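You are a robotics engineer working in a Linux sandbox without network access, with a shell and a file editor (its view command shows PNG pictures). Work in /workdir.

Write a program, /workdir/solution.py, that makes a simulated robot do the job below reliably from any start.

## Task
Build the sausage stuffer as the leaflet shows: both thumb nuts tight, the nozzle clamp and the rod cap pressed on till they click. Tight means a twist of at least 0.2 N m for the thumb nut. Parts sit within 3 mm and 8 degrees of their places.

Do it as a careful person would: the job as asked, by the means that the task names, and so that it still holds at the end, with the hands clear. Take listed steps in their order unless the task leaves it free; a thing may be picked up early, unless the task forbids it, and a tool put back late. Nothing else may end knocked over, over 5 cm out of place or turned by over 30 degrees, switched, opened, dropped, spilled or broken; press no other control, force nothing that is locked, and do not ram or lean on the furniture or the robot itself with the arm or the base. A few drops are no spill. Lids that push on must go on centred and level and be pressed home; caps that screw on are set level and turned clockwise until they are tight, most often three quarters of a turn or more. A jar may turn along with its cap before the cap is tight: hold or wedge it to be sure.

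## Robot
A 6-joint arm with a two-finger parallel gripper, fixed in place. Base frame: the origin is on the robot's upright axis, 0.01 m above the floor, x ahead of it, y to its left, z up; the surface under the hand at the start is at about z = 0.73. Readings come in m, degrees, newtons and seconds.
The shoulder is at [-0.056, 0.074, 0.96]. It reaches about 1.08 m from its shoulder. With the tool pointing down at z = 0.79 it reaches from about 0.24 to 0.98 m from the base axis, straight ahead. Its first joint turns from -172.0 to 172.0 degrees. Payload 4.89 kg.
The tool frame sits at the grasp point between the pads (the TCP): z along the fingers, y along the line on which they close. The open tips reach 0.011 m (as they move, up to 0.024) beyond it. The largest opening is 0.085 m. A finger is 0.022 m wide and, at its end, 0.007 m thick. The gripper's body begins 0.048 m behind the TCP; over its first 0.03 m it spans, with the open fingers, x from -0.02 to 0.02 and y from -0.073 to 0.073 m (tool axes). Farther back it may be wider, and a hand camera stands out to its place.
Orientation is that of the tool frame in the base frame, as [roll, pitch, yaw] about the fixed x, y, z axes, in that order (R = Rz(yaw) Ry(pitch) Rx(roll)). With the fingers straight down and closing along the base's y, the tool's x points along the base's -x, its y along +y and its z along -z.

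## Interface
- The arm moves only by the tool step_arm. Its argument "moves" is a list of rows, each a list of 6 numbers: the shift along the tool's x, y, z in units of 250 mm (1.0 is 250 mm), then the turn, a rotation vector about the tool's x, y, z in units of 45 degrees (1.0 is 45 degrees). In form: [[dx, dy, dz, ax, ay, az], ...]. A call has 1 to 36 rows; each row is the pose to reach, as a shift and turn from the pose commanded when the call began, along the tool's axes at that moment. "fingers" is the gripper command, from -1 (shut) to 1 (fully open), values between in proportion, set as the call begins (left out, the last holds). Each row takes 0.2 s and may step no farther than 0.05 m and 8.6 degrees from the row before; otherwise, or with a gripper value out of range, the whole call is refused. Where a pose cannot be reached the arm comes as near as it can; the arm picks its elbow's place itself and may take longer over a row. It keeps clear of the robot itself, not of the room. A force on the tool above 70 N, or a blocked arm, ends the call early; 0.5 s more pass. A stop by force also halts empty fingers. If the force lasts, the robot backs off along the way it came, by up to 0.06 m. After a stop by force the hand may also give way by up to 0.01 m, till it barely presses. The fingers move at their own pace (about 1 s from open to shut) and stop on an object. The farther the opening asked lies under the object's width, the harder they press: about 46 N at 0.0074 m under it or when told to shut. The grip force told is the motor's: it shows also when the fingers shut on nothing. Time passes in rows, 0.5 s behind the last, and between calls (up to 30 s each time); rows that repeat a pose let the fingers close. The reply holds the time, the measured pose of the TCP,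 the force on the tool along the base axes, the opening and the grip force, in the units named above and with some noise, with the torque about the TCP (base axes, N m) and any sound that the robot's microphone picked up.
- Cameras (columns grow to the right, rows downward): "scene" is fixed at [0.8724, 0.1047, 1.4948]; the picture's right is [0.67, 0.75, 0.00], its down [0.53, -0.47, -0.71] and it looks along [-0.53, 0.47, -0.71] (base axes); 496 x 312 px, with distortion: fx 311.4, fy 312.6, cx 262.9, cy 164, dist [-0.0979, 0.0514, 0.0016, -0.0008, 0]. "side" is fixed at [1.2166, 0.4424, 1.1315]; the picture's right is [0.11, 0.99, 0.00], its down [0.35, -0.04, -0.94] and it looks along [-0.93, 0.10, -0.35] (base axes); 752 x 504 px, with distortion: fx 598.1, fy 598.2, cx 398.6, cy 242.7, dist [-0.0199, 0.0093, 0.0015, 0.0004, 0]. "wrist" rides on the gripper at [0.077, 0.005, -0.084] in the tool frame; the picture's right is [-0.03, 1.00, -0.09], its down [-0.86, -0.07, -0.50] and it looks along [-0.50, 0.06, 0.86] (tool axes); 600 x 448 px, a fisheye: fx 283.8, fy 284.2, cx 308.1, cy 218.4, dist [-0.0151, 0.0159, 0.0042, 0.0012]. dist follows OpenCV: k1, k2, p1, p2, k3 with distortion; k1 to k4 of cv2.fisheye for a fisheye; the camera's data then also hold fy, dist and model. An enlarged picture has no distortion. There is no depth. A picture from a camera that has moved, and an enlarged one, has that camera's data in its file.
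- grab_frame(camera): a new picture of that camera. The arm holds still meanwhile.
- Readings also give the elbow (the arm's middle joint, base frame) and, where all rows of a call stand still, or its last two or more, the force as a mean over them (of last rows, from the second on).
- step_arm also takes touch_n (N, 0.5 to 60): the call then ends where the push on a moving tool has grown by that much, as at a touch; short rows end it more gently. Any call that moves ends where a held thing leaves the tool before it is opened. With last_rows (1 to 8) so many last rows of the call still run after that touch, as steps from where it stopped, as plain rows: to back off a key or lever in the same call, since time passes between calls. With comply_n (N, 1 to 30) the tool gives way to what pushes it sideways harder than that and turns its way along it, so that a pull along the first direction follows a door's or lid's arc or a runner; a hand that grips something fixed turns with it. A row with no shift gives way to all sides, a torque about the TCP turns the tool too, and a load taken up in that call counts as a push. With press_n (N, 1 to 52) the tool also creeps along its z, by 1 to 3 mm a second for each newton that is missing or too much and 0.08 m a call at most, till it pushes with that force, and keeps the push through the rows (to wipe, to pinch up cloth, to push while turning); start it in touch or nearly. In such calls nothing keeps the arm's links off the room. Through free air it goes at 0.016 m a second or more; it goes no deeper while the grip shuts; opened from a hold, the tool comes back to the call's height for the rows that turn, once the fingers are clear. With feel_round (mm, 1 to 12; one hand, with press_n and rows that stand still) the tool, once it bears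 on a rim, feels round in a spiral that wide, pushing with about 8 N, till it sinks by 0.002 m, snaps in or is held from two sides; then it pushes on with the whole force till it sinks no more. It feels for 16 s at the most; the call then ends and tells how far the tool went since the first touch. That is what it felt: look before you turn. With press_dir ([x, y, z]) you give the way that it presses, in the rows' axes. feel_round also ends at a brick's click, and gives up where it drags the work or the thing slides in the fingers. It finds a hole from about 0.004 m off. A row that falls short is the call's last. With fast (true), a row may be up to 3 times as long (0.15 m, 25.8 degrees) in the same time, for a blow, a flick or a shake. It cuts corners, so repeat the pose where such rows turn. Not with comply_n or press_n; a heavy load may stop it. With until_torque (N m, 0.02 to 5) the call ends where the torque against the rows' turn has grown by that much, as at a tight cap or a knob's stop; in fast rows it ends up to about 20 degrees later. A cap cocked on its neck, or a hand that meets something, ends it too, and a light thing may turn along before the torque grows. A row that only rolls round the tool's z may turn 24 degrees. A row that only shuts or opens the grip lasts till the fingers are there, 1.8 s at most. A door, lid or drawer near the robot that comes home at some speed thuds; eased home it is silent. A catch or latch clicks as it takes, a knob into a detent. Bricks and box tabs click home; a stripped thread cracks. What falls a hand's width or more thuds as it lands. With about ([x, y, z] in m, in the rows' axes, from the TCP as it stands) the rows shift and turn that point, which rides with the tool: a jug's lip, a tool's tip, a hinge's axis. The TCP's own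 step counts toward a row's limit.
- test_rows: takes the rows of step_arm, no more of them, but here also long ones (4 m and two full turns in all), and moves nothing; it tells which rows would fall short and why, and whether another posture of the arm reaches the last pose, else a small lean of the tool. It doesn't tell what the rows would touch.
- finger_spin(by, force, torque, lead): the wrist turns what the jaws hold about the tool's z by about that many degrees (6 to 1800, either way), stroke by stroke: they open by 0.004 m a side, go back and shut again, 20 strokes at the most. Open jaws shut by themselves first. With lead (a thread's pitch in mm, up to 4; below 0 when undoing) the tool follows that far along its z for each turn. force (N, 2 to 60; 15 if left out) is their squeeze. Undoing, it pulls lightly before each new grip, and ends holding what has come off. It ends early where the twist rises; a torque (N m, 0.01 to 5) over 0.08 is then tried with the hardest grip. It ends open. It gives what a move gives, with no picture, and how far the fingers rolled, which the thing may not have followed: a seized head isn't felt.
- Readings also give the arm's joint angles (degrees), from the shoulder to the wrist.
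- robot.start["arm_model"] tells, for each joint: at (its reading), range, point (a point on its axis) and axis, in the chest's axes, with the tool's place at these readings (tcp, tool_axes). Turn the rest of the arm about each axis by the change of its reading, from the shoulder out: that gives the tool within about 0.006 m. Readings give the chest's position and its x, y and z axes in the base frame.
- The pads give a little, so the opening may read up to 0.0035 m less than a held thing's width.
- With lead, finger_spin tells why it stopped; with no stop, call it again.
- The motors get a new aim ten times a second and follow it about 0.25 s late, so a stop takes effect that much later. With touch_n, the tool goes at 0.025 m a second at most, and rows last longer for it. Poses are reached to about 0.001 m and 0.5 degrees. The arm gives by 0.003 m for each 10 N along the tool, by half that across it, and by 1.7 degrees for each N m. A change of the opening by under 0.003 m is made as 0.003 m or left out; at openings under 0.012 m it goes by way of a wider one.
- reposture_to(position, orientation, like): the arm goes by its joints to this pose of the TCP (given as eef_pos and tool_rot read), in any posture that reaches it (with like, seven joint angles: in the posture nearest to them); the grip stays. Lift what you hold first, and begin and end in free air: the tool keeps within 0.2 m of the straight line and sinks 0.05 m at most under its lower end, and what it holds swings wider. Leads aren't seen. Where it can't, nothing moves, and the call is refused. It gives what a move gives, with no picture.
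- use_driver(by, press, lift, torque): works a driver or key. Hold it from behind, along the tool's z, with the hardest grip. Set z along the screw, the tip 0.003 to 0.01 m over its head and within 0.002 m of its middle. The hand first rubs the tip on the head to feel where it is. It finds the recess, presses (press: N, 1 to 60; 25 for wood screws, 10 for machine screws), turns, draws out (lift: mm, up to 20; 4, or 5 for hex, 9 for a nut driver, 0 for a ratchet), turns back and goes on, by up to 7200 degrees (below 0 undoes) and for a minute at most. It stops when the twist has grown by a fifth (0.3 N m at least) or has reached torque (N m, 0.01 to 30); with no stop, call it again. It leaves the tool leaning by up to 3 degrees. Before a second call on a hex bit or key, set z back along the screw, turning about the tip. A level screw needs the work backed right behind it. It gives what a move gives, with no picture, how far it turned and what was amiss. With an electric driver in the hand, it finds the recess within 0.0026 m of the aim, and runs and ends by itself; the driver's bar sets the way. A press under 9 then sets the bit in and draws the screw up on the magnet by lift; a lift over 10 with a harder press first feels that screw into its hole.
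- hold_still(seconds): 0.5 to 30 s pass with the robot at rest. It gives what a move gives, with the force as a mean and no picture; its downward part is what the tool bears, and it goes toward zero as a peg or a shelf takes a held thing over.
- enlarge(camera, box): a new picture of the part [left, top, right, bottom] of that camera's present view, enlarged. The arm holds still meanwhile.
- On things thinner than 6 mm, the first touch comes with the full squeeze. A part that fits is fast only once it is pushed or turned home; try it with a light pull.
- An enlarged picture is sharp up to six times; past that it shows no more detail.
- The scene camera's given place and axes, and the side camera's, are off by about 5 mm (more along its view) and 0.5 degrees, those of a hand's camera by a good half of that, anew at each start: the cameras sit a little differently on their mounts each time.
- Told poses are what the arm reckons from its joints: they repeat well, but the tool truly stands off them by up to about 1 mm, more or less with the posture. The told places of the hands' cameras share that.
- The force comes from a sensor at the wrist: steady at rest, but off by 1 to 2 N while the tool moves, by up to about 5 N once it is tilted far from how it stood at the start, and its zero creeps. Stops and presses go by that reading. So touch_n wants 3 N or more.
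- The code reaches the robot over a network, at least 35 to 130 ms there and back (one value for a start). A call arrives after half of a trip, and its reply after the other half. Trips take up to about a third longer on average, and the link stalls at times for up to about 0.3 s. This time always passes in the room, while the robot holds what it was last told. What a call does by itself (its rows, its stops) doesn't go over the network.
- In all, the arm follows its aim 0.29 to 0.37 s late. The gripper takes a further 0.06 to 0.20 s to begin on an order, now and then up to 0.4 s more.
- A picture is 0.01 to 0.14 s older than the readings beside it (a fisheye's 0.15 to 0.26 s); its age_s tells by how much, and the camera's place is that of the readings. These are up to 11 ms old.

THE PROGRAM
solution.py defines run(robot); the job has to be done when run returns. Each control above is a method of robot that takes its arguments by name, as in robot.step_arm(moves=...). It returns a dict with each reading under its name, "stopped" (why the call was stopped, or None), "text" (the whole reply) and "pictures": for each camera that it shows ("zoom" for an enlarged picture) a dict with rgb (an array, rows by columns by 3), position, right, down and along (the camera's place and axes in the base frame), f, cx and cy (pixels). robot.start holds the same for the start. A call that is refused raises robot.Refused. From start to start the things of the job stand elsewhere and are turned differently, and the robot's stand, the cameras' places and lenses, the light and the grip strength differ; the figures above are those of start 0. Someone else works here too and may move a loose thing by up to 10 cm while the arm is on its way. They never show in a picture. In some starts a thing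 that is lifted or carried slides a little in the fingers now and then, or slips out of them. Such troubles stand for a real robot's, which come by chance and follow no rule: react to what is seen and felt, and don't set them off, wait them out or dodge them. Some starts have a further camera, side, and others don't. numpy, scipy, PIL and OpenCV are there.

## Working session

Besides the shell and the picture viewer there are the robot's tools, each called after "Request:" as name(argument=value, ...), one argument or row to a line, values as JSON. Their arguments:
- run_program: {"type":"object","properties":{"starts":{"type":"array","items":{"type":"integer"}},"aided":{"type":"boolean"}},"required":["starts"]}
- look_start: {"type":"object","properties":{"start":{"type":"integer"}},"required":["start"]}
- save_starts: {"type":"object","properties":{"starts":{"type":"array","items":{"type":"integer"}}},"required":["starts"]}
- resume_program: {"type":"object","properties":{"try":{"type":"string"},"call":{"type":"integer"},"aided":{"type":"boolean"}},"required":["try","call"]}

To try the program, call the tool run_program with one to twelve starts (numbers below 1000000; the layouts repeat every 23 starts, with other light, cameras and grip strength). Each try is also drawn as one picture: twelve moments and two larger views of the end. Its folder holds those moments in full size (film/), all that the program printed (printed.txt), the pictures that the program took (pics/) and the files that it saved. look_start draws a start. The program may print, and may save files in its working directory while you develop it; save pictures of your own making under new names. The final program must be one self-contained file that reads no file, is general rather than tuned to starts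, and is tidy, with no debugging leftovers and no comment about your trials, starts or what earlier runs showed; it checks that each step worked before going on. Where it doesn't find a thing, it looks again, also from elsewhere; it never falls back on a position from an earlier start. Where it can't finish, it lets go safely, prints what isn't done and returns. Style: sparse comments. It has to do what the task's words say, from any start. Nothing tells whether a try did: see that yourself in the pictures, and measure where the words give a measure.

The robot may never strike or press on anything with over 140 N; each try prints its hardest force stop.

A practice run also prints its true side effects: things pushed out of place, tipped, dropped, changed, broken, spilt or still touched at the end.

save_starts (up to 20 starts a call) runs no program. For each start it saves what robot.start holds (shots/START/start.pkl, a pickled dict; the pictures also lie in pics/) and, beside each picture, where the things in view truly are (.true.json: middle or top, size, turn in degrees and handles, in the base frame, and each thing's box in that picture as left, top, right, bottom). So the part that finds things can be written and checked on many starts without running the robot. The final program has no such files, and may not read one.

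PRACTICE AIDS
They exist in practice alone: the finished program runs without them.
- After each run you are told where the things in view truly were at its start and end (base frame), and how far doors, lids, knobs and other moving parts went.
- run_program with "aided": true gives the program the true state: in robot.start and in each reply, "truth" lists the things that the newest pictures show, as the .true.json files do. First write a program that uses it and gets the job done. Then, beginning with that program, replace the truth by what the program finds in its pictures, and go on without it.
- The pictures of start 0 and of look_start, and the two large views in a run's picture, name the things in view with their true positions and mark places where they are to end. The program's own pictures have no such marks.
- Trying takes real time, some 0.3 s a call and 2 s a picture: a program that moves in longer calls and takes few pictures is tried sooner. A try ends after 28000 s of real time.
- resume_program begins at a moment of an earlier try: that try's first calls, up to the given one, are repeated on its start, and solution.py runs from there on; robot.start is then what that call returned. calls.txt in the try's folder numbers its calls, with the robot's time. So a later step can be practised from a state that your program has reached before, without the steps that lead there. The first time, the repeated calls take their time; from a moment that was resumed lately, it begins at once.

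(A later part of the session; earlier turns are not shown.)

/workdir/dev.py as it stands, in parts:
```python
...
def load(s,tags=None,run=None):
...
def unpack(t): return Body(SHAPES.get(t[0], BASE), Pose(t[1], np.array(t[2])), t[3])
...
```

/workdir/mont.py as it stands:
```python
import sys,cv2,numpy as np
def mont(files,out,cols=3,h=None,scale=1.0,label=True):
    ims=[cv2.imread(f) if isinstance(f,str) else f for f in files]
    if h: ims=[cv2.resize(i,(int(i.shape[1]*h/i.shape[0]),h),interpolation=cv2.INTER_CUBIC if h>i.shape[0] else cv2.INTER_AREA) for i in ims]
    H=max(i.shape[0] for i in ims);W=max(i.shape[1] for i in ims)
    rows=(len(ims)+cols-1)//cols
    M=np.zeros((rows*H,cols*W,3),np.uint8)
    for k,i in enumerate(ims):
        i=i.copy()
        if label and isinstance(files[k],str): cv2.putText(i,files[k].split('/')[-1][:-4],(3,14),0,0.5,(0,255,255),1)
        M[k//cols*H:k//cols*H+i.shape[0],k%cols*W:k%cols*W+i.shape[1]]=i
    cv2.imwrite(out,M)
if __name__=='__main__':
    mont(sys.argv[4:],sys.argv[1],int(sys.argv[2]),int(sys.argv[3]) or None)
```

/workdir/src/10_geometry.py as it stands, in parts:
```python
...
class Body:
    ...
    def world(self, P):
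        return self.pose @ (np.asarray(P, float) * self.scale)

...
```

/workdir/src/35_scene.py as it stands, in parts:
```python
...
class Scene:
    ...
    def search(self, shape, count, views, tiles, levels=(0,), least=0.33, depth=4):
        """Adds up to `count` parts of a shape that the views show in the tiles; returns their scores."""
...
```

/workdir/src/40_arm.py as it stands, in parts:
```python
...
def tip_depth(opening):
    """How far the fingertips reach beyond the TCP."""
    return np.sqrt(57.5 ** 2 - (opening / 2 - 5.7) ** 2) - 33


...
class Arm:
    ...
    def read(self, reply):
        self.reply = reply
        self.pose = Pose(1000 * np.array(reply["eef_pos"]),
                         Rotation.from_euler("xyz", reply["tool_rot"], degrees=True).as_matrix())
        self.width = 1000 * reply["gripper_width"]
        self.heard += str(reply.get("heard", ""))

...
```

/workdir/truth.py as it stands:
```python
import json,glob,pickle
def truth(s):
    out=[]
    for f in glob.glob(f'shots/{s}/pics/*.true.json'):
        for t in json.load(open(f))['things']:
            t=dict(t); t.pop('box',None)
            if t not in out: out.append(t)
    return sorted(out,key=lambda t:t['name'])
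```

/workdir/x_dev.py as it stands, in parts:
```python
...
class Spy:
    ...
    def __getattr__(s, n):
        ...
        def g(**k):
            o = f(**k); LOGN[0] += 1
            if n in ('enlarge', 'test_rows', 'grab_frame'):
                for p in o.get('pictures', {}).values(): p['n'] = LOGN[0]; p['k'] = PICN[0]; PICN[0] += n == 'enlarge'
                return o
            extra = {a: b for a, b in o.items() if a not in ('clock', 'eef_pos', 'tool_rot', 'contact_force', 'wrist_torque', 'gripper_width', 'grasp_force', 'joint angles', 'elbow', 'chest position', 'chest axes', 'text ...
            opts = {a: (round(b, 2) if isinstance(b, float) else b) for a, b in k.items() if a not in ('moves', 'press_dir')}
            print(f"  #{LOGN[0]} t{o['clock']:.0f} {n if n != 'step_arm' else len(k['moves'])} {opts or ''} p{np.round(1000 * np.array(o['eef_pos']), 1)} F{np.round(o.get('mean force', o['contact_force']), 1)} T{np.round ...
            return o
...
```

```bash
cd /workdir; sed -i "s|s/touch_n/tn/\"|s/touch_n/tn/; s/,? ?stops so far: [0-9]+, the hardest at [0-9]+ N//; s/ \\\\{\\\\}//; s/ tint.*//; s/ at \\\\[[^]]*\\\\]//\"|" sl; sed -i "s/and 'stopped in' not in a/and 'stopped in' not in a and 'stops so far' not in a/" x_dev.py; for s in 0 5 30; do grep -n "stopped" runs/017_start$s/log.txt | grep -v "TOUCH\|finger_spin\|left the tool\|feel_round" | sed -E "s/ T\[[^]]*\]//; s/ +/ /g" | cut -c1-260; done; for s in 0 3 4 5 6 24 25 30 46 49 51; do echo -n "$s: "; awk '/^STEP/{s=$2} /^SINK/{if($2=="False") printf "%s:%s ", s, $4}' runs/017_start$s/log.txt; echo; done
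```

```text
106: #126 t224 1 {'touch_n': 4.5} p[376.4 609.8 822.7] F[-0.1 0.7 0.9] w7.6 g46 {'stopped': 'stopped in row 1: the force on the tool passed its limit at 70 N (the readings are from after the stop); the commanded pose is now the measured one', 'stops so far': '
108: #127 t226 3 {'fingers': -0.63} p[376.3 609.6 822.2] F[-3.9 -5.6 17.7] w16.8 g0 {'stopped': 'stopped in row 1: the force on the tool passed its limit at 70 N (the readings are from after the stop); the commanded pose is now the measured one', 'stops so far
457: #460 t914 4 {'fingers': -1.0} p[634.1 406.4 770.1] F[-0.8 0.1 2.6] w0.0 g43 {'stopped': 'stopped in row 1: the force on the tool passed its limit at 70 N (the readings are from after the stop); the commanded pose is now the measured one', 'stops so far': 
191: #236 t429 6 {'touch_n': 4.5} p[608.5 530.4 830.7] F[0. 1.1 0.9] w7.5 g75 {'stopped': 'stopped in row 6: the force on the tool passed its limit at 70 N (the readings are from after the stop); the commanded pose is now the measured one', 'stops so far': '1,
0: 
3: 0:31.1 2:16.6 2:16.8 2:17.0 2:16.9 2:16.9 2:16.7 2:16.7 
4: 0:29.2 
5: 
6: 
24: 2:16.8 2:16.9 2:16.8 2:16.9 2:16.8 2:16.5 2:16.7 10:10.9 
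25: 
30: 13:16.4 
46: 4:9.0 4:9.3 4:9.0 4:9.0 4:8.9 4:9.1 4:8.7 
49: 
51: 4:9.4 4:9.3 4:9.7 4:9.3 4:9.0 4:9.4 4:9.6 
```

```bash
cd /workdir; ./sl 017_start0 112 131 130; echo; n=$(awk '/STEP 2 /,/SINK/' runs/017_start3/log.txt | grep -o "#[0-9]*" | tail -1 | tr -d '#'); ./sl 017_start3 $((n-14)) $n 130; ls runs/017_start0/*gasket* runs/017_start3/*gasket* runs/017_start30/*gasket* | xargs -n1 basename | tr '\n' ' '
```

```text
 #112 t205 18 p[207. 652.2 789.5] F[-0.1 0.1 -0.6] w22.8 g0 
 #114 t207 4 {tn: 6.0} p[207.3 652.2 771.3] F[-0.2 0.2 -0.4] w22.8 g0 
 #115 t209 4 {fingers: -1.0} p[207.3 652.2 771.3] F[-0.3 0.2 -0.3] w7.6 g46 
 #116 t210 5 {tn: 15} p[207.6 652.2 791.1] F[ 0.4 -0.4 -1. ] w7.6 g45 
 #117 t215 21 p[377.2 610.2 851.1] F[-0.2 0.4 -0.9] w7.6 g46 
SEE load gasket [118] d[0. 0. 0.] rot[0. 0. 0.] tilt 0.2 sup 0.18
 #119 t216 1 p[377.2 610.1 851.1] F[-0.3 0.1 -0.8] w7.6 g45 
INFO offset [ 0.04 0.2 -0.82]
 #121 t218 5 {tn: 6.0} p[377.5 610.5 829.8] F[-0.2 0.1 -0.3] w7.6 g46 
 #122 t220 4 p[377.5 610.5 829.9] F[-0.3 0. -0.3] w7.6 g46 
SEE load gasket [123] d[0. 0. 0.] rot[0. 0. 0.] tilt 0.2 sup 0.21
 #124 t221 1 {tn: 6.0} p[377.5 610.5 829.9] F[-0.2 0. -0.3] w7.6 g46 
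 #125 t223 6 {tn: 4.5} p[377.1 610.1 822.4] F[-0.7 -1. 3.7] w7.6 g45 
 #126 t224 1 {tn: 4.5} p[376.4 609.8 822.7] F[-0.1 0.7 0.9] w7.6 g46 {stopped: stopped in row 1: the force on the tool passed its 
SINK True h 16.0
 #127 t226 3 {fingers: -0.63} p[376.3 609.6 822.2] F[-3.9 -5.6 17.7] w16.8 g0 {stopped: stopped in row 1: the force on the tool pa
 #128 t227 3 p[376.2 609.7 832.9] F[ 0. -0.3 -0.8] w7.6 g0
 #129 t229 7 p[376.1 609.5 862.6] F[ 0. -0.2 -0.3] w7.6 g0
SEE over gasket [130] d[-0.3 0.5 -0.2] rot[ 1.3 0.8 -0. ] tilt 1.5 sup 0.66
STEP 3 piston real 832
 #131 t234 17 p[578.9 623.3 986.4] F[-0.1 -0.3 -0. ] w7.6 g0

 #129 t239 18 p[351.6 605.3 805.9] F[-0.5 0.3 0. ] w23.7 g0 
 #131 t241 4 {tn: 6.0} p[351.4 605.8 787.3] F[0.2 0. 0.4] w23.7 g1 
 #132 t243 4 {fingers: -1.0} p[351.4 605.8 787.3] F[0.2 0.1 0.4] w7.2 g97 
 #133 t245 5 {tn: 15} p[351.4 605.5 807.2] F[-0.3 -0.2 -0.2] w7.2 g96 
 #134 t250 21 p[516.2 539.5 867.1] F[-0.1 0.4 -0.1] w7.2 g96 
SEE load gasket [135] d[0. 0. 0.] rot[0. 0. 0.] tilt 0.2 sup 0.15
 #136 t251 1 p[516.2 539.5 867.2] F[-0.3 0.3 0.5] w7.2 g97 
INFO offset [-0.21 0.49 -0.09]
 #138 t253 4 {tn: 6.0} p[516.4 540.3 848.4] F[0. 0.2 0. ] w7.2 g97 
 #139 t255 4 p[516.4 540.3 848.6] F[-0.1 0.1 0. ] w7.2 g96 
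SEE load gasket [140] d[0. 0. 0.] rot[0. 0. 0.] tilt 0.2 sup 0.16
 #141 t256 1 {tn: 6.0} p[516.4 540.3 848.6] F[-0.1 0. 0. ] w7.2 g97 
 #142 t258 7 {tn: 4.5} p[515.9 539.7 840.6] F[ 0.3 -0.1 0.5] w7.2 g96 {TOUCH"}
 #143 t259 3 {tn: 4.5} p[515.8 539.7 840.6] F[0.1 0.1 0.5] w7.2 g97 {TOUCH"}
SINK False h 16.6
o0108_inspect_gasket.jpg o0110_inspect_gasket.jpg o0118_load_gasket.jpg o0123_load_gasket.jpg o0130_over_gasket.jpg o0125_inspect_gasket.jpg o0127_inspect_gasket.jpg o0135_load_gasket.jpg o0140_load_gasket.jpg o0146_load_gasket.jpg o0152_load_gasket.jpg o0158_load_gasket.jpg o0164_load_gasket.jpg o0170_load_gasket.jpg o0176_load_gasket.jpg o0188_inspect_gasket.jpg o0190_inspect_gasket.jpg o0198_load_gasket.jpg o0203_load_gasket.jpg o0209_over_gasket.jpg o0162_inspect_gasket.jpg o0164_inspect_gasket.jpg o0175_over_gasket.jpg o0177_over_gasket.jpg o0179_over_gasket.jpg o0181_over_gasket.jpg o0219_inspect_gasket.jpg o0221_inspect_gasket.jpg o0229_load_gasket.jpg o0234_load_gasket.jpg o0240_over_gasket.jpg 
```

```bash
cd /workdir; ./sl 017_start5 354 402 130 | grep -v "^ #[0-9]* t[0-9]* [0-9]* p"; cd runs/017_start5; python3 ../../mont.py ../../v/a.png 4 330 $(ls o03[5-9]*washer* | head -8)
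```

```text
SEE over bush [356] d[ 0.3 -0. 0.3] rot[0.3 0.3 0. ] tilt 0.3 sup 0.84
STEP 11 washer real 1529
SEE inspect washer [358, 360] d[-0.5 0.1 -0.7] rot[-0.5 -3.5 0.1] tilt 0.3 sup 0.72
PLAN washer c8.0 g5.7 tilt 0 tip [0. 0. 0.44] w 21.2 op 16 4.8s
 #361 t671 1 {fingers: -0.12} p[679.6 296.4 856.6] F[-0. 1. -3.] w38.2 g0 
 #364 t677 3 {tn: 6.0} p[661.8 368.3 775.8] F[0.6 0.3 0. ] w38.2 g0 
 #365 t678 4 {fingers: -1.0} p[661.7 368.3 775.4] F[0.3 0.2 1.2] w0.0 g64 {stopped: stopped in row 2: the held thing left the tool
washer: the part slipped out of the fingers; trying again
 #366 t680 7 {tn: 25} p[661.8 368.3 805.1] F[-0.3 0.6 -0.5] w0.0 g64 
SEARCH washer 1 2 1 [(0.64, [131.0, -130.0, 2.0], 12)] 0s
SEE inspect washer [369, 371] d[-4.9 30.2 -5.6] rot[11.5 4. -4.1] tilt 12.0 sup 0.49
PLAN washer c10.7 g5.7 tilt -10 tip [-1.76 0. -0.03] w 21.2 op 16 10.5s
 #372 t697 1 {fingers: -0.12} p[692.3 457.2 847.1] F[-0.1 -0.5 0.3] w36.7 g0 
 #375 t704 4 {tn: 6.0} p[659.4 396.6 769.3] F[ 0.3 0.1 -0.5] w36.7 g0 
 #376 t706 4 {fingers: -1.0} p[659.3 396.6 770. ] F[ 0.7 -0.4 1.4] w0.0 g75 
 #377 t708 3 {fingers: -0.12} p[659.3 396.6 769. ] F[ 0.8 -0.5 0.4] w36.7 g0 
washer: the fingers missed the part; trying again
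 #378 t710 7 {tn: 25} p[658.6 396.9 798.6] F[ 0.2 0.3 -1.3] w36.7 g0 
SEARCH washer 1 2 1 [(0.58, [119.0, -131.0, 1.0], 1)] 0s
SEE inspect washer [381, 383] d[-12. -0.1 -2. ] rot[-12.4 -3.8 1.4] tilt 1.0 sup 0.58
PLAN washer c9.7 g5.7 tilt 0 tip [0. 0. 0.44] w 21.2 op 16 6.1s
 #384 t726 1 {fingers: -0.12} p[583.2 420.6 854.7] F[ 0.8 0.2 -0.7] w36.7 g0 
 #388 t736 3 {tn: 6.0} p[644.7 399.9 768.3] F[0.2 0.8 0. ] w36.7 g0 
 #389 t739 4 {fingers: -1.0} p[644.3 400.4 770. ] F[0.1 1.4 2.5] w0.0 g74 
 #390 t740 3 {fingers: -0.12} p[644.3 400.5 768.9] F[0.5 0.6 2.4] w36.7 g0 
washer: the fingers missed the part; trying again
 #391 t743 7 {tn: 25} p[644.4 399.7 797.8] F[-0.3 0.3 -1.3] w36.7 g0 
SEARCH washer 1 2 1 [(0.68, [140.0, -129.0, 2.0], 1)] 1s
SEE inspect washer [394, 396] d[20.5 0.8 0.2] rot[ 0.9 -0.2 2.1] tilt 0.6 sup 0.68
PLAN washer c8.1 g5.7 tilt 0 tip [0. 0. 0.44] w 21.2 op 16 3.4s
 #397 t758 1 {fingers: -0.12} p[719. 435.8 848.6] F[-0.5 1.9 2.3] w36.7 g0 
 #400 t764 3 {tn: 6.0} p[665.3 400.1 768.1] F[-0.1 0.7 0. ] w36.7 g0 
 #401 t765 4 {fingers: -1.0} p[665.3 400.2 768.1] F[-0.1 0.4 1. ] w0.0 g54 {stopped: stopped in row 2: the held thing left the too
washer: the part slipped out of the fingers; trying again
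 #402 t767 7 {tn: 25} p[665. 400.1 798.1] F[ 0.7 0.7 -0.7] w0.0 g67 
```

View /workdir/v/a.png

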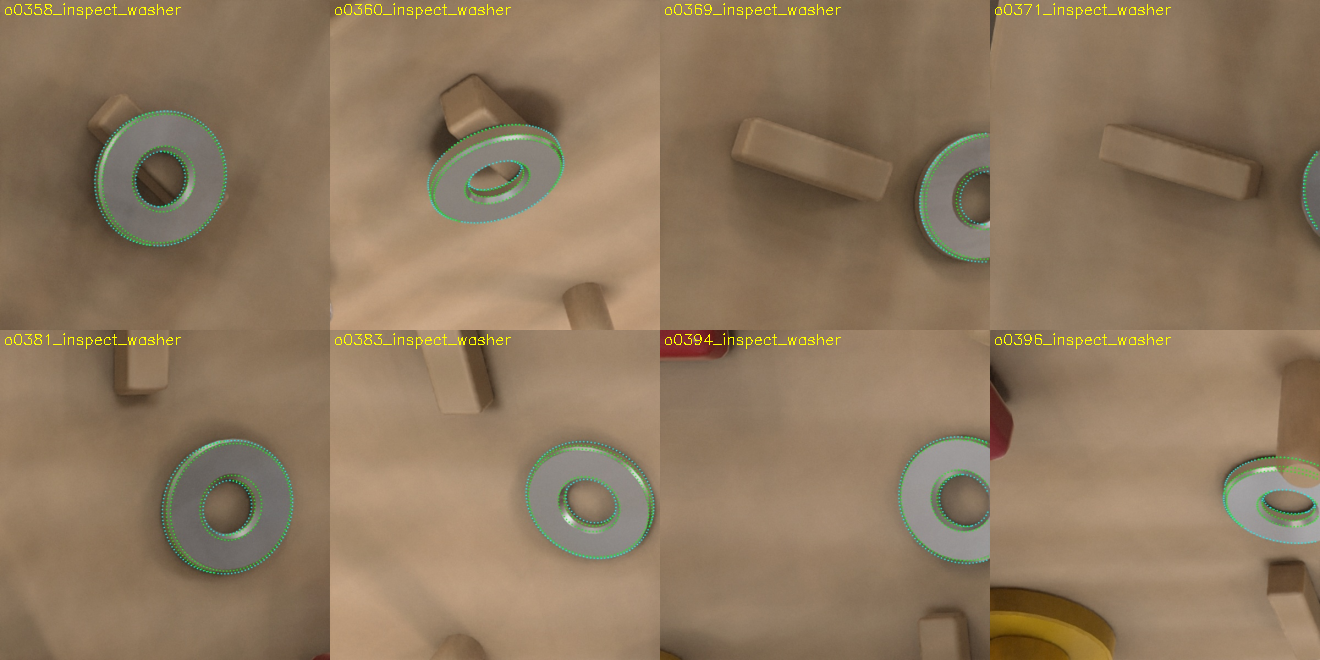

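```bash
cd /workdir; export OMP_NUM_THREADS=1; cat > t2.py <<'E'
from dev import *
import re
def nums(s): return [float(x) for x in s.split()]
for s in (0,3,4,5,6,24,25,30,46,49,51):
    L=open(f'runs/017_start{s}/log.txt').read().split('STEP '); S=pickle.load(open(f'runs/017_start{s}/state0.pkl','rb')); b=unpack(S['base']); out=f'{s}: '
    t=L[2]; m=re.search(r"SEE over clamp.*? at \[(.*?)\].*?\{'press_n': 12\} p\[(.*?)\] F\[(.*?)\]",t,re.S)
    if m: out+='clamp tip %.1f/%.1f F%.0f'%(nums(m[2])[2]-nums(m[1])[2]-6.5*b.scale,nums(m[2])[2]-b.world([0,0,59])[2],nums(m[3])[2])
    m=re.search(r"\{'(press_n': \d+|touch_n': 7)\} p\[([^\]]*)\][^\n]*snap",t); out+=f" snap {m and m[1]} "
    for k in (12,13):
      if k<len(L):
        m=re.search(r"SEE inspect washer.*? at \[(.*?)\].*?tip \[(.*?)\].*?\{'fingers': -1.0\} p\[(.*?)\].*? w(\S+) g(\d+)",L[k],re.S)
        out+=' | washer z %.1f tcp-top %.1f w%s g%s'%(nums(m[1])[2]-b.pose.p[2],nums(m[3])[2]-nums(m[1])[2]-1.43,m[4],m[5])
        m=re.search(r"SEE load washer.*? d\[(.*?)\] rot.*?tilt (\S+)",L[k]); out+=f' load {nums(m[1])} t{m[2]}' if m else ''
    print(out)
print(tip_depth(0),tip_depth(21))
E
python3 t2.py; ./sl 017_start51 436 456 130 | grep -v "^ #[0-9]* t[0-9]* [0-9]* p"; cd runs; python3 ../mont.py ../v/a.png 3 440 $(ls 017_start3/*load_washer* | head -1) $(ls 017_start24/*load_washer* | head -1) $(ls 017_start0/*load_gasket* | tail -1)
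```

```text
0:  snap touch_n': 7  | washer z 8.3 tcp-top 20.3 w20.4 g46 load [-0.1, -0.1, 0.1] t1.3 | washer z 8.0 tcp-top 20.6 w20.4 g46 load [0.3, 0.6, -0.0] t1.0
3: clamp tip 24.5/25.7 F11 snap press_n': 25  | washer z 9.4 tcp-top 20.6 w21.2 g97 load [-0.1, 0.4, -0.1] t1.4 | washer z 9.3 tcp-top 20.8 w21.2 g97 load [-0.0, 0.4, -0.1] t0.8
4: clamp tip 24.2/25.2 F11 snap press_n': 25  | washer z 8.6 tcp-top 20.8 w20.9 g86 load [-0.2, 0.0, -0.4] t0.9 | washer z 8.9 tcp-top 21.2 w20.9 g86 load [-0.4, -0.6, -0.1] t1.3
5: clamp tip 24.2/25.4 F10 snap press_n': 25  | washer z 9.2 tcp-top 21.8 w0.0 g64
6: clamp tip 24.0/25.0 F11 snap press_n': 52  | washer z 8.7 tcp-top 19.9 w20.4 g49 load [-0.4, -0.2, -0.3] t7.6 | washer z 8.3 tcp-top 20.3 w20.0 g49 load [-0.0, -0.6, -0.3] t0.7
24: clamp tip 24.7/25.4 F12 snap press_n': 25  | washer z 8.6 tcp-top 20.3 w20.8 g31 load [-0.3, -0.3, 0.3] t0.7 | washer z 8.2 tcp-top 20.5 w20.4 g31 load [0.0, 0.0, 0.1] t0.3
25: clamp tip 23.2/24.7 F11 snap press_n': 25  | washer z 8.6 tcp-top 21.0 w20.7 g96 load [-0.2, -0.1, -0.2] t0.4 | washer z 9.0 tcp-top 20.9 w21.2 g96 load [-0.5, -0.0, 0.1] t0.6
30: clamp tip 22.3/23.5 F10 snap press_n': 12  | washer z 8.6 tcp-top 20.2 w21.2 g76 load [0.4, 0.2, -0.4] t1.5 | washer z 8.9 tcp-top 20.9 w21.2 g76 load [-0.3, 0.3, -0.2] t0.7
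46: clamp tip 23.2/24.6 F10 snap press_n': 12  | washer z 9.5 tcp-top 21.1 w20.5 g97 load [-0.3, 0.1, 0.6] t0.3 | washer z 9.0 tcp-top 20.4 w20.5 g96 load [-0.0, 0.8, 0.0] t1.3
49: clamp tip 24.5/25.5 F11 snap press_n': 38  | washer z 9.5 tcp-top 20.4 w21.2 g95 load [-0.3, -0.0, 0.1] t0.2 | washer z 9.3 tcp-top 20.9 w21.2 g96 load [-0.2, -0.1, -0.1] t0.4
51: clamp tip 24.6/25.7 F11 snap press_n': 52  | washer z 9.4 tcp-top 21.6 w0.0 g29 load [0.2, -0.8, -0.3] t0.3
24.216780755299403 24.299301915468398
 #437 t794 1 {fingers: -0.12} p[675.8 290.4 853.8] F[ 0.7 -0.2 -0.6] w38.9 g0 
 #440 t800 3 {tn: 6.0} p[662.1 369.3 775.5] F[-0.1 0. 0.2] w38.9 g0 
 #441 t802 4 {fingers: -1.0} p[662.2 369.2 775.1] F[-0.4 -0.3 1. ] w0.0 g29 {stopped: stopped in row 3: the held thing left the to
washer: the part slipped out of the fingers; trying again
 #442 t804 7 {tn: 25} p[661.8 369. 804.8] F[ 0. -0.9 -0.1] w0.0 g29 
SEARCH washer 1 2 1 [(0.77, [131.0, -135.0, 1.0], 1)] 0s
SEE inspect washer [445, 447] d[-5.7 26.4 -7.9] rot[0.3 1. 0.4] tilt 0.7 sup 0.64
PLAN washer c8.3 g5.7 tilt 0 tip [0. 0. 0.44] w 21.2 op 16 3.5s
 #448 t819 1 {fingers: -0.12} p[694.2 450.7 852.1] F[ 0.3 -0.6 -0.3] w36.7 g0 
 #451 t825 3 {tn: 6.0} p[658. 394.6 767.1] F[-0.2 -0.4 0. ] w36.7 g0 
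 #452 t827 4 {fingers: -1.0} p[658. 394.6 767.3] F[ 0.2 -0.7 0.3] w20.7 g36 
 #453 t829 5 {tn: 15} p[658. 394.6 787.4] F[ 0.5 -0.6 -0.7] w20.7 g36 
washer: the part slipped out of the fingers; trying again
 #455 t834 7 {tn: 25} p[632.8 465.9 994. ] F[ 0.6 -0.6 -0.2] w0.0 g29 
```

View /workdir/v/a.png

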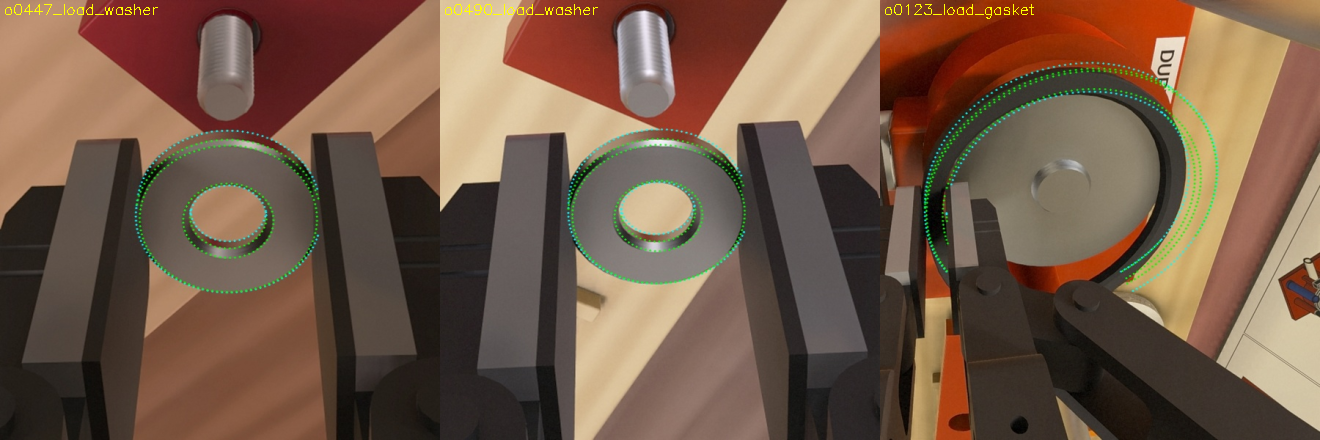

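```bash
cd /workdir; for x in "4 499" "6 344" "24 374" "25 183" "30 172" "49 515"; do set -- $x; echo "== $1"; ./sl 017_start$1 $(($2-9)) $2 215 | grep -E "PLAN|fingers: -1|tn: 15|left the|SEE load|4 .fingers" | sed 's/stopped: stopped in//; s/the held thing left the tool//'; done; grep -h "PLAN \(yoke\|bush\)" runs/017_start*/log.txt | cut -d' ' -f2,5-12 | sed -E 's/ +/ /g; s/ w .*//' | sort | uniq -c
```

```text
== 4
PLAN buffer c3.8 g2.9 tilt 0 tip [0. 0. 3.56] w 26.6 op 16 3.5s
 #499 t1191 4 {fingers: -0.44} p[448.6 546.1 771.7] F[-0.1 0.2 -0. ] w25.1 g8 { row 4: ; the commanded pose is now the measured one}
== 6
PLAN yoke c4.9 g2.7 tilt 30 tip [4.68 0. 0.21] w 33.5 op 16 1.8s
 #342 t676 4 {fingers: -1.0} p[747.3 530.1 771.4] F[-0.4 -1.6 2.4] w33.5 g49 
 #343 t678 5 {tn: 15} p[747.7 530.3 790.8] F[-0.4 -1.8 0.2] w33.5 g49 
 #344 t679 20 p[747.9 530. 983.4] F[-0.3 -1.8 1.6] w0.0 g22 { row 5: ; the commanded pose is now the measured one, heard: thud}
== 24
PLAN yoke c4.6 g2.7 tilt 30 tip [4.7 0. 0.43] w 34.2 op 16 1.4s
 #372 t632 4 {fingers: -1.0} p[801.1 449.7 773.2] F[ 0.5 -2.8 -0.6] w34.5 g31 
 #373 t634 5 {tn: 15} p[801.3 449.7 793.4] F[-0.1 -2.2 -3. ] w34.5 g31 
 #374 t635 21 p[800.7 450.4 973. ] F[ 0.5 -1.3 -0.8] w0.0 g23 { row 6: ; the commanded pose is now the measured one, heard: thud}
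== 25
PLAN seal c12.1 g5.2 tilt -50 tip [ -8.02 -31.89 8.04] w 10.1 op 16 3.3s
 #181 t338 4 {fingers: -1.0} p[717.3 609.2 771.9] F[ 1.5 1.5 -0.2] w9.7 g96 
 #182 t340 5 {tn: 15} p[717.2 608.4 791.9] F[ 1.2 1.3 -0.9] w9.7 g95 
 #183 t341 22 p[717.2 608.3 911.6] F[ 1.5 2.3 -0.1] w0.0 g74 { row 4: ; the commanded pose is now the measured one}
== 30
PLAN gasket c4.2 g3.9 tilt 0 tip [ 0. 41.6 -0.4] w 7.8 op 16 1.5s
 #170 t321 4 {fingers: -1.0} p[423.3 600.6 778.2] F[0. 0.8 0.7] w7.2 g76 
 #171 t323 5 {tn: 15} p[423.1 600.7 798. ] F[-0.1 1. 0.2] w7.2 g76 
 #172 t325 19 p[423. 601.1 984.2] F[-0.3 0.9 0.1] w0.0 g41 { row 6: ; the commanded pose is now the measured one}
== 49
PLAN buffer c3.5 g2.9 tilt 0 tip [0. 0. 3.89] w 27.3 op 16 5.9s
 #513 t1346 4 {fingers: -0.43} p[756.5 430.5 784. ] F[-0.2 -0.2 1. ] w26.0 g12 
 #514 t1348 5 {tn: 15} p[756.4 430.7 804.2] F[-0.3 0.1 0.1] w26.0 g13 
 #515 t1351 22 p[ 575.4 555.2 1026.9] F[0.1 0.1 0.6] w24.1 g0 { row 13: ; the commanded pose is now the measured one, heard: thud}
      1 bush tilt -20 tip [-4.07 0. 
      9 bush tilt 0 tip [ 0. 
      1 bush tilt 30 tip [ 6.42 0. 
      1 yoke tilt -10 tip [28.07 0. 
      1 yoke tilt -20 tip [11.07 0. 
      1 yoke tilt -20 tip [11.1 0. 
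      1 yoke tilt -20 tip [11.46 0. 
      1 yoke tilt -30 tip [-4.71 0. 
      2 yoke tilt -30 tip [-4.74 0. 
      1 yoke tilt 30 tip [4.68 0. 0.21]
      2 yoke tilt 30 tip [4.7 0. 
      1 yoke tilt 30 tip [4.71 0. 0.53]
      1 yoke tilt 30 tip [4.71 0. 0.61]
      1 yoke tilt 30 tip [4.72 0. 0.6
```

```bash
cd /workdir; grep -h -A0 "SEE load buffer" runs/017_start*/log.txt | sed -E 's/.*\] d/d/; s/ +/ /g' | head -6; for s in 0 3 6 24 30 46 49; do awk '/STEP 15/,/STEP 16/' runs/017_start$s/log.txt | grep -m1 "touch_n': 15" | grep -o " w[0-9.]* g[0-9]*"; done | tr '\n' ';'; echo; ./sl 017_start25 520 560 150 | grep -v "^ #[0-9]* t[0-9]* [0-9]* p" | cut -c1-200; cd runs; python3 ../mont.py ../v/a.png 4 330 $(ls 017_start3/*load_buffer* | head -1) $(ls 017_start25/o05[3-9]*nut* | head -7)
```

```text
d[-0.9 0. 1.5] rot[-0.1 0.1 0. ] tilt 0.1 sup 0.59 tint 0.66
--
d[-0.2 -0. 0.2] rot[-0.2 -0.1 0. ] tilt 0.3 sup 0.69 tint 0.69
--
d[ 0.6 0. -0.9] rot[ 0.2 -0.1 0. ] tilt 0.5 sup 0.66 tint 0.65
--
 w25.2 g7; w25.6 g10; w24.8 g7; w25.6 g9; w25.5 g10; w24.9 g9; w26.0 g13;
INFO offset [0.61 1.95 0.7 ]
 #522 t1094 4 {tn: 6.0} p[409.8 528.5 949. ] F[ 0.6 0.5 -0.1] w28.1 g96 
SEE load nut [524] d[-0.1 0. 0.1] rot[-0. -0.2 -0. ] tilt 0.3 sup 0.53
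 #525 t1097 1 {tn: 6.0} p[409.8 528.5 947.6] F[0.7 0.3 0.1] w28.1 g96 
 #526 t1098 4 {tn: 7} p[409.9 528.9 941.2] F[0.4 0.9 0.1] w28.1 g95 
 #527 t1099 1 {tn: 7} p[410.2 529.4 937.1] F[1.1 2.9 0.8] w28.1 g96 
 #528 t1101 8 {tn: 7} p[410. 529.7 932.5] F[0.7 0.9 0.4] w28.1 g96 {TOUCH"}
SINK True h 6.1
 #529 t1102 3 {fingers: -0.15} p[409.6 528.8 932.5] F[ 0.8 0.3 -0. ] w36.8 g1 
SEE over nut [532] d[0.6 2.2 7.4] rot[-0.9 0.9 -0. ] tilt 1.4 sup 0.73
 #533 t1107 1 {fingers: -0.05} p[409.8 529.5 972.2] F[ 0.5 0.3 -0.4] w40.5 g0 
 #536 t1179 finger_spin {by: 1800, force: 15, torque: 0.3, lead: 1.25} p[411.7 531.9 933.1] F[-0.2 0.1 0.5] w42.1 g0 {fingers rolled: 1050.0, strokes:
 #537 t1248 finger_spin {by: 1800, force: 15, torque: 0.3, lead: 1.25} p[412.2 532.4 932.4] F[0.8 0.3 0.5] w41.6 g0 {fingers rolled: 900.0, strokes: 6
 #538 t1285 finger_spin {by: 1800, force: 15, torque: 0.3, lead: 1.25} p[412. 532.2 932.1] F[0.2 1. 0.4] w41.6 g0 {stopped: the twist at the wrist ros
 #539 t1357 finger_spin {by: -900, force: 15, torque: 0.6, lead: -1.25} p[411.3 531.7 935.6] F[0.7 0.3 0.1] w41.6 g0 {fingers rolled: -850.0, strokes:
 #540 t1358 3 {fingers: 0.17} p[411.3 531.7 935.7] F[0.6 0.4 0. ] w49.7 g0 
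SEE over nut [543] d[-0.3 2.2 1.4] rot[2.3 0.2 0. ] tilt 2.1 sup 0.68
 #544 t1363 1 {fingers: -0.05} p[411.4 531.5 976.2] F[ 0.2 -0. 0.2] w40.5 g0 
 #548 t1444 finger_spin {by: 1800, force: 15, torque: 0.3, lead: 1.25} p[409.6 530.8 926.9] F[ 0.5 -0.2 -0.3] w42.1 g0 {stopped: the twist at the wris
 #549 t1446 3 {fingers: 0.18} p[409.6 530.8 927. ] F[ 0.6 -0.2 -0.3] w50.4 g0 
SEE over nut FAILED[552, 554, 556, 558] d[0. 0. 0.] rot[0. 0. 0.] tilt 0.2 sup 0.19
```

View /workdir/v/a.png

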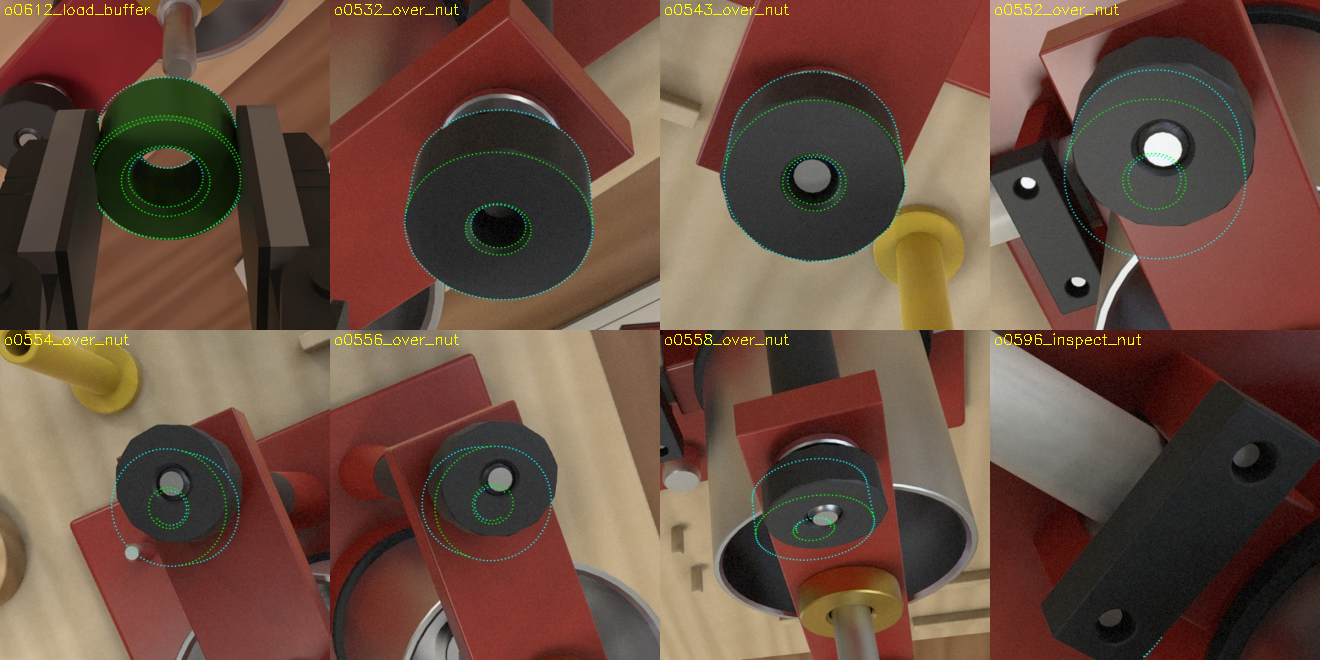

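```bash
cd /workdir && wc -l src/* && cat ed.py build.py
```

```text
  317 src/10_geometry.py
   87 src/20_kit.py
  260 src/30_vision.py
  151 src/35_scene.py
  205 src/40_arm.py
  210 src/50_plan.py
  537 src/60_build.py
 1767 total
def sub(f, old, new):
    p = f'/workdir/src/{f}.py' if not f.endswith('.py') else '/workdir/' + f
    s = open(p).read(); assert s.count(old) == 1, (f, s.count(old), old[:70]); open(p, 'w').write(s.replace(old, new))
def between(f, start, end, new):
    p = f'/workdir/src/{f}.py' if not f.endswith('.py') else '/workdir/' + f
    s = open(p).read(); assert s.count(start) == 1, (f, s.count(start), start); i = s.index(start); j = s.index(end, i + 1) if end else len(s)
    open(p, 'w').write(s[:i] + new + s[j:])
import glob,sys
extra=sys.argv[1:]
open('solution.py','w').write(''.join(open(f).read() for f in sorted(glob.glob('src/*.py'))+extra))
```

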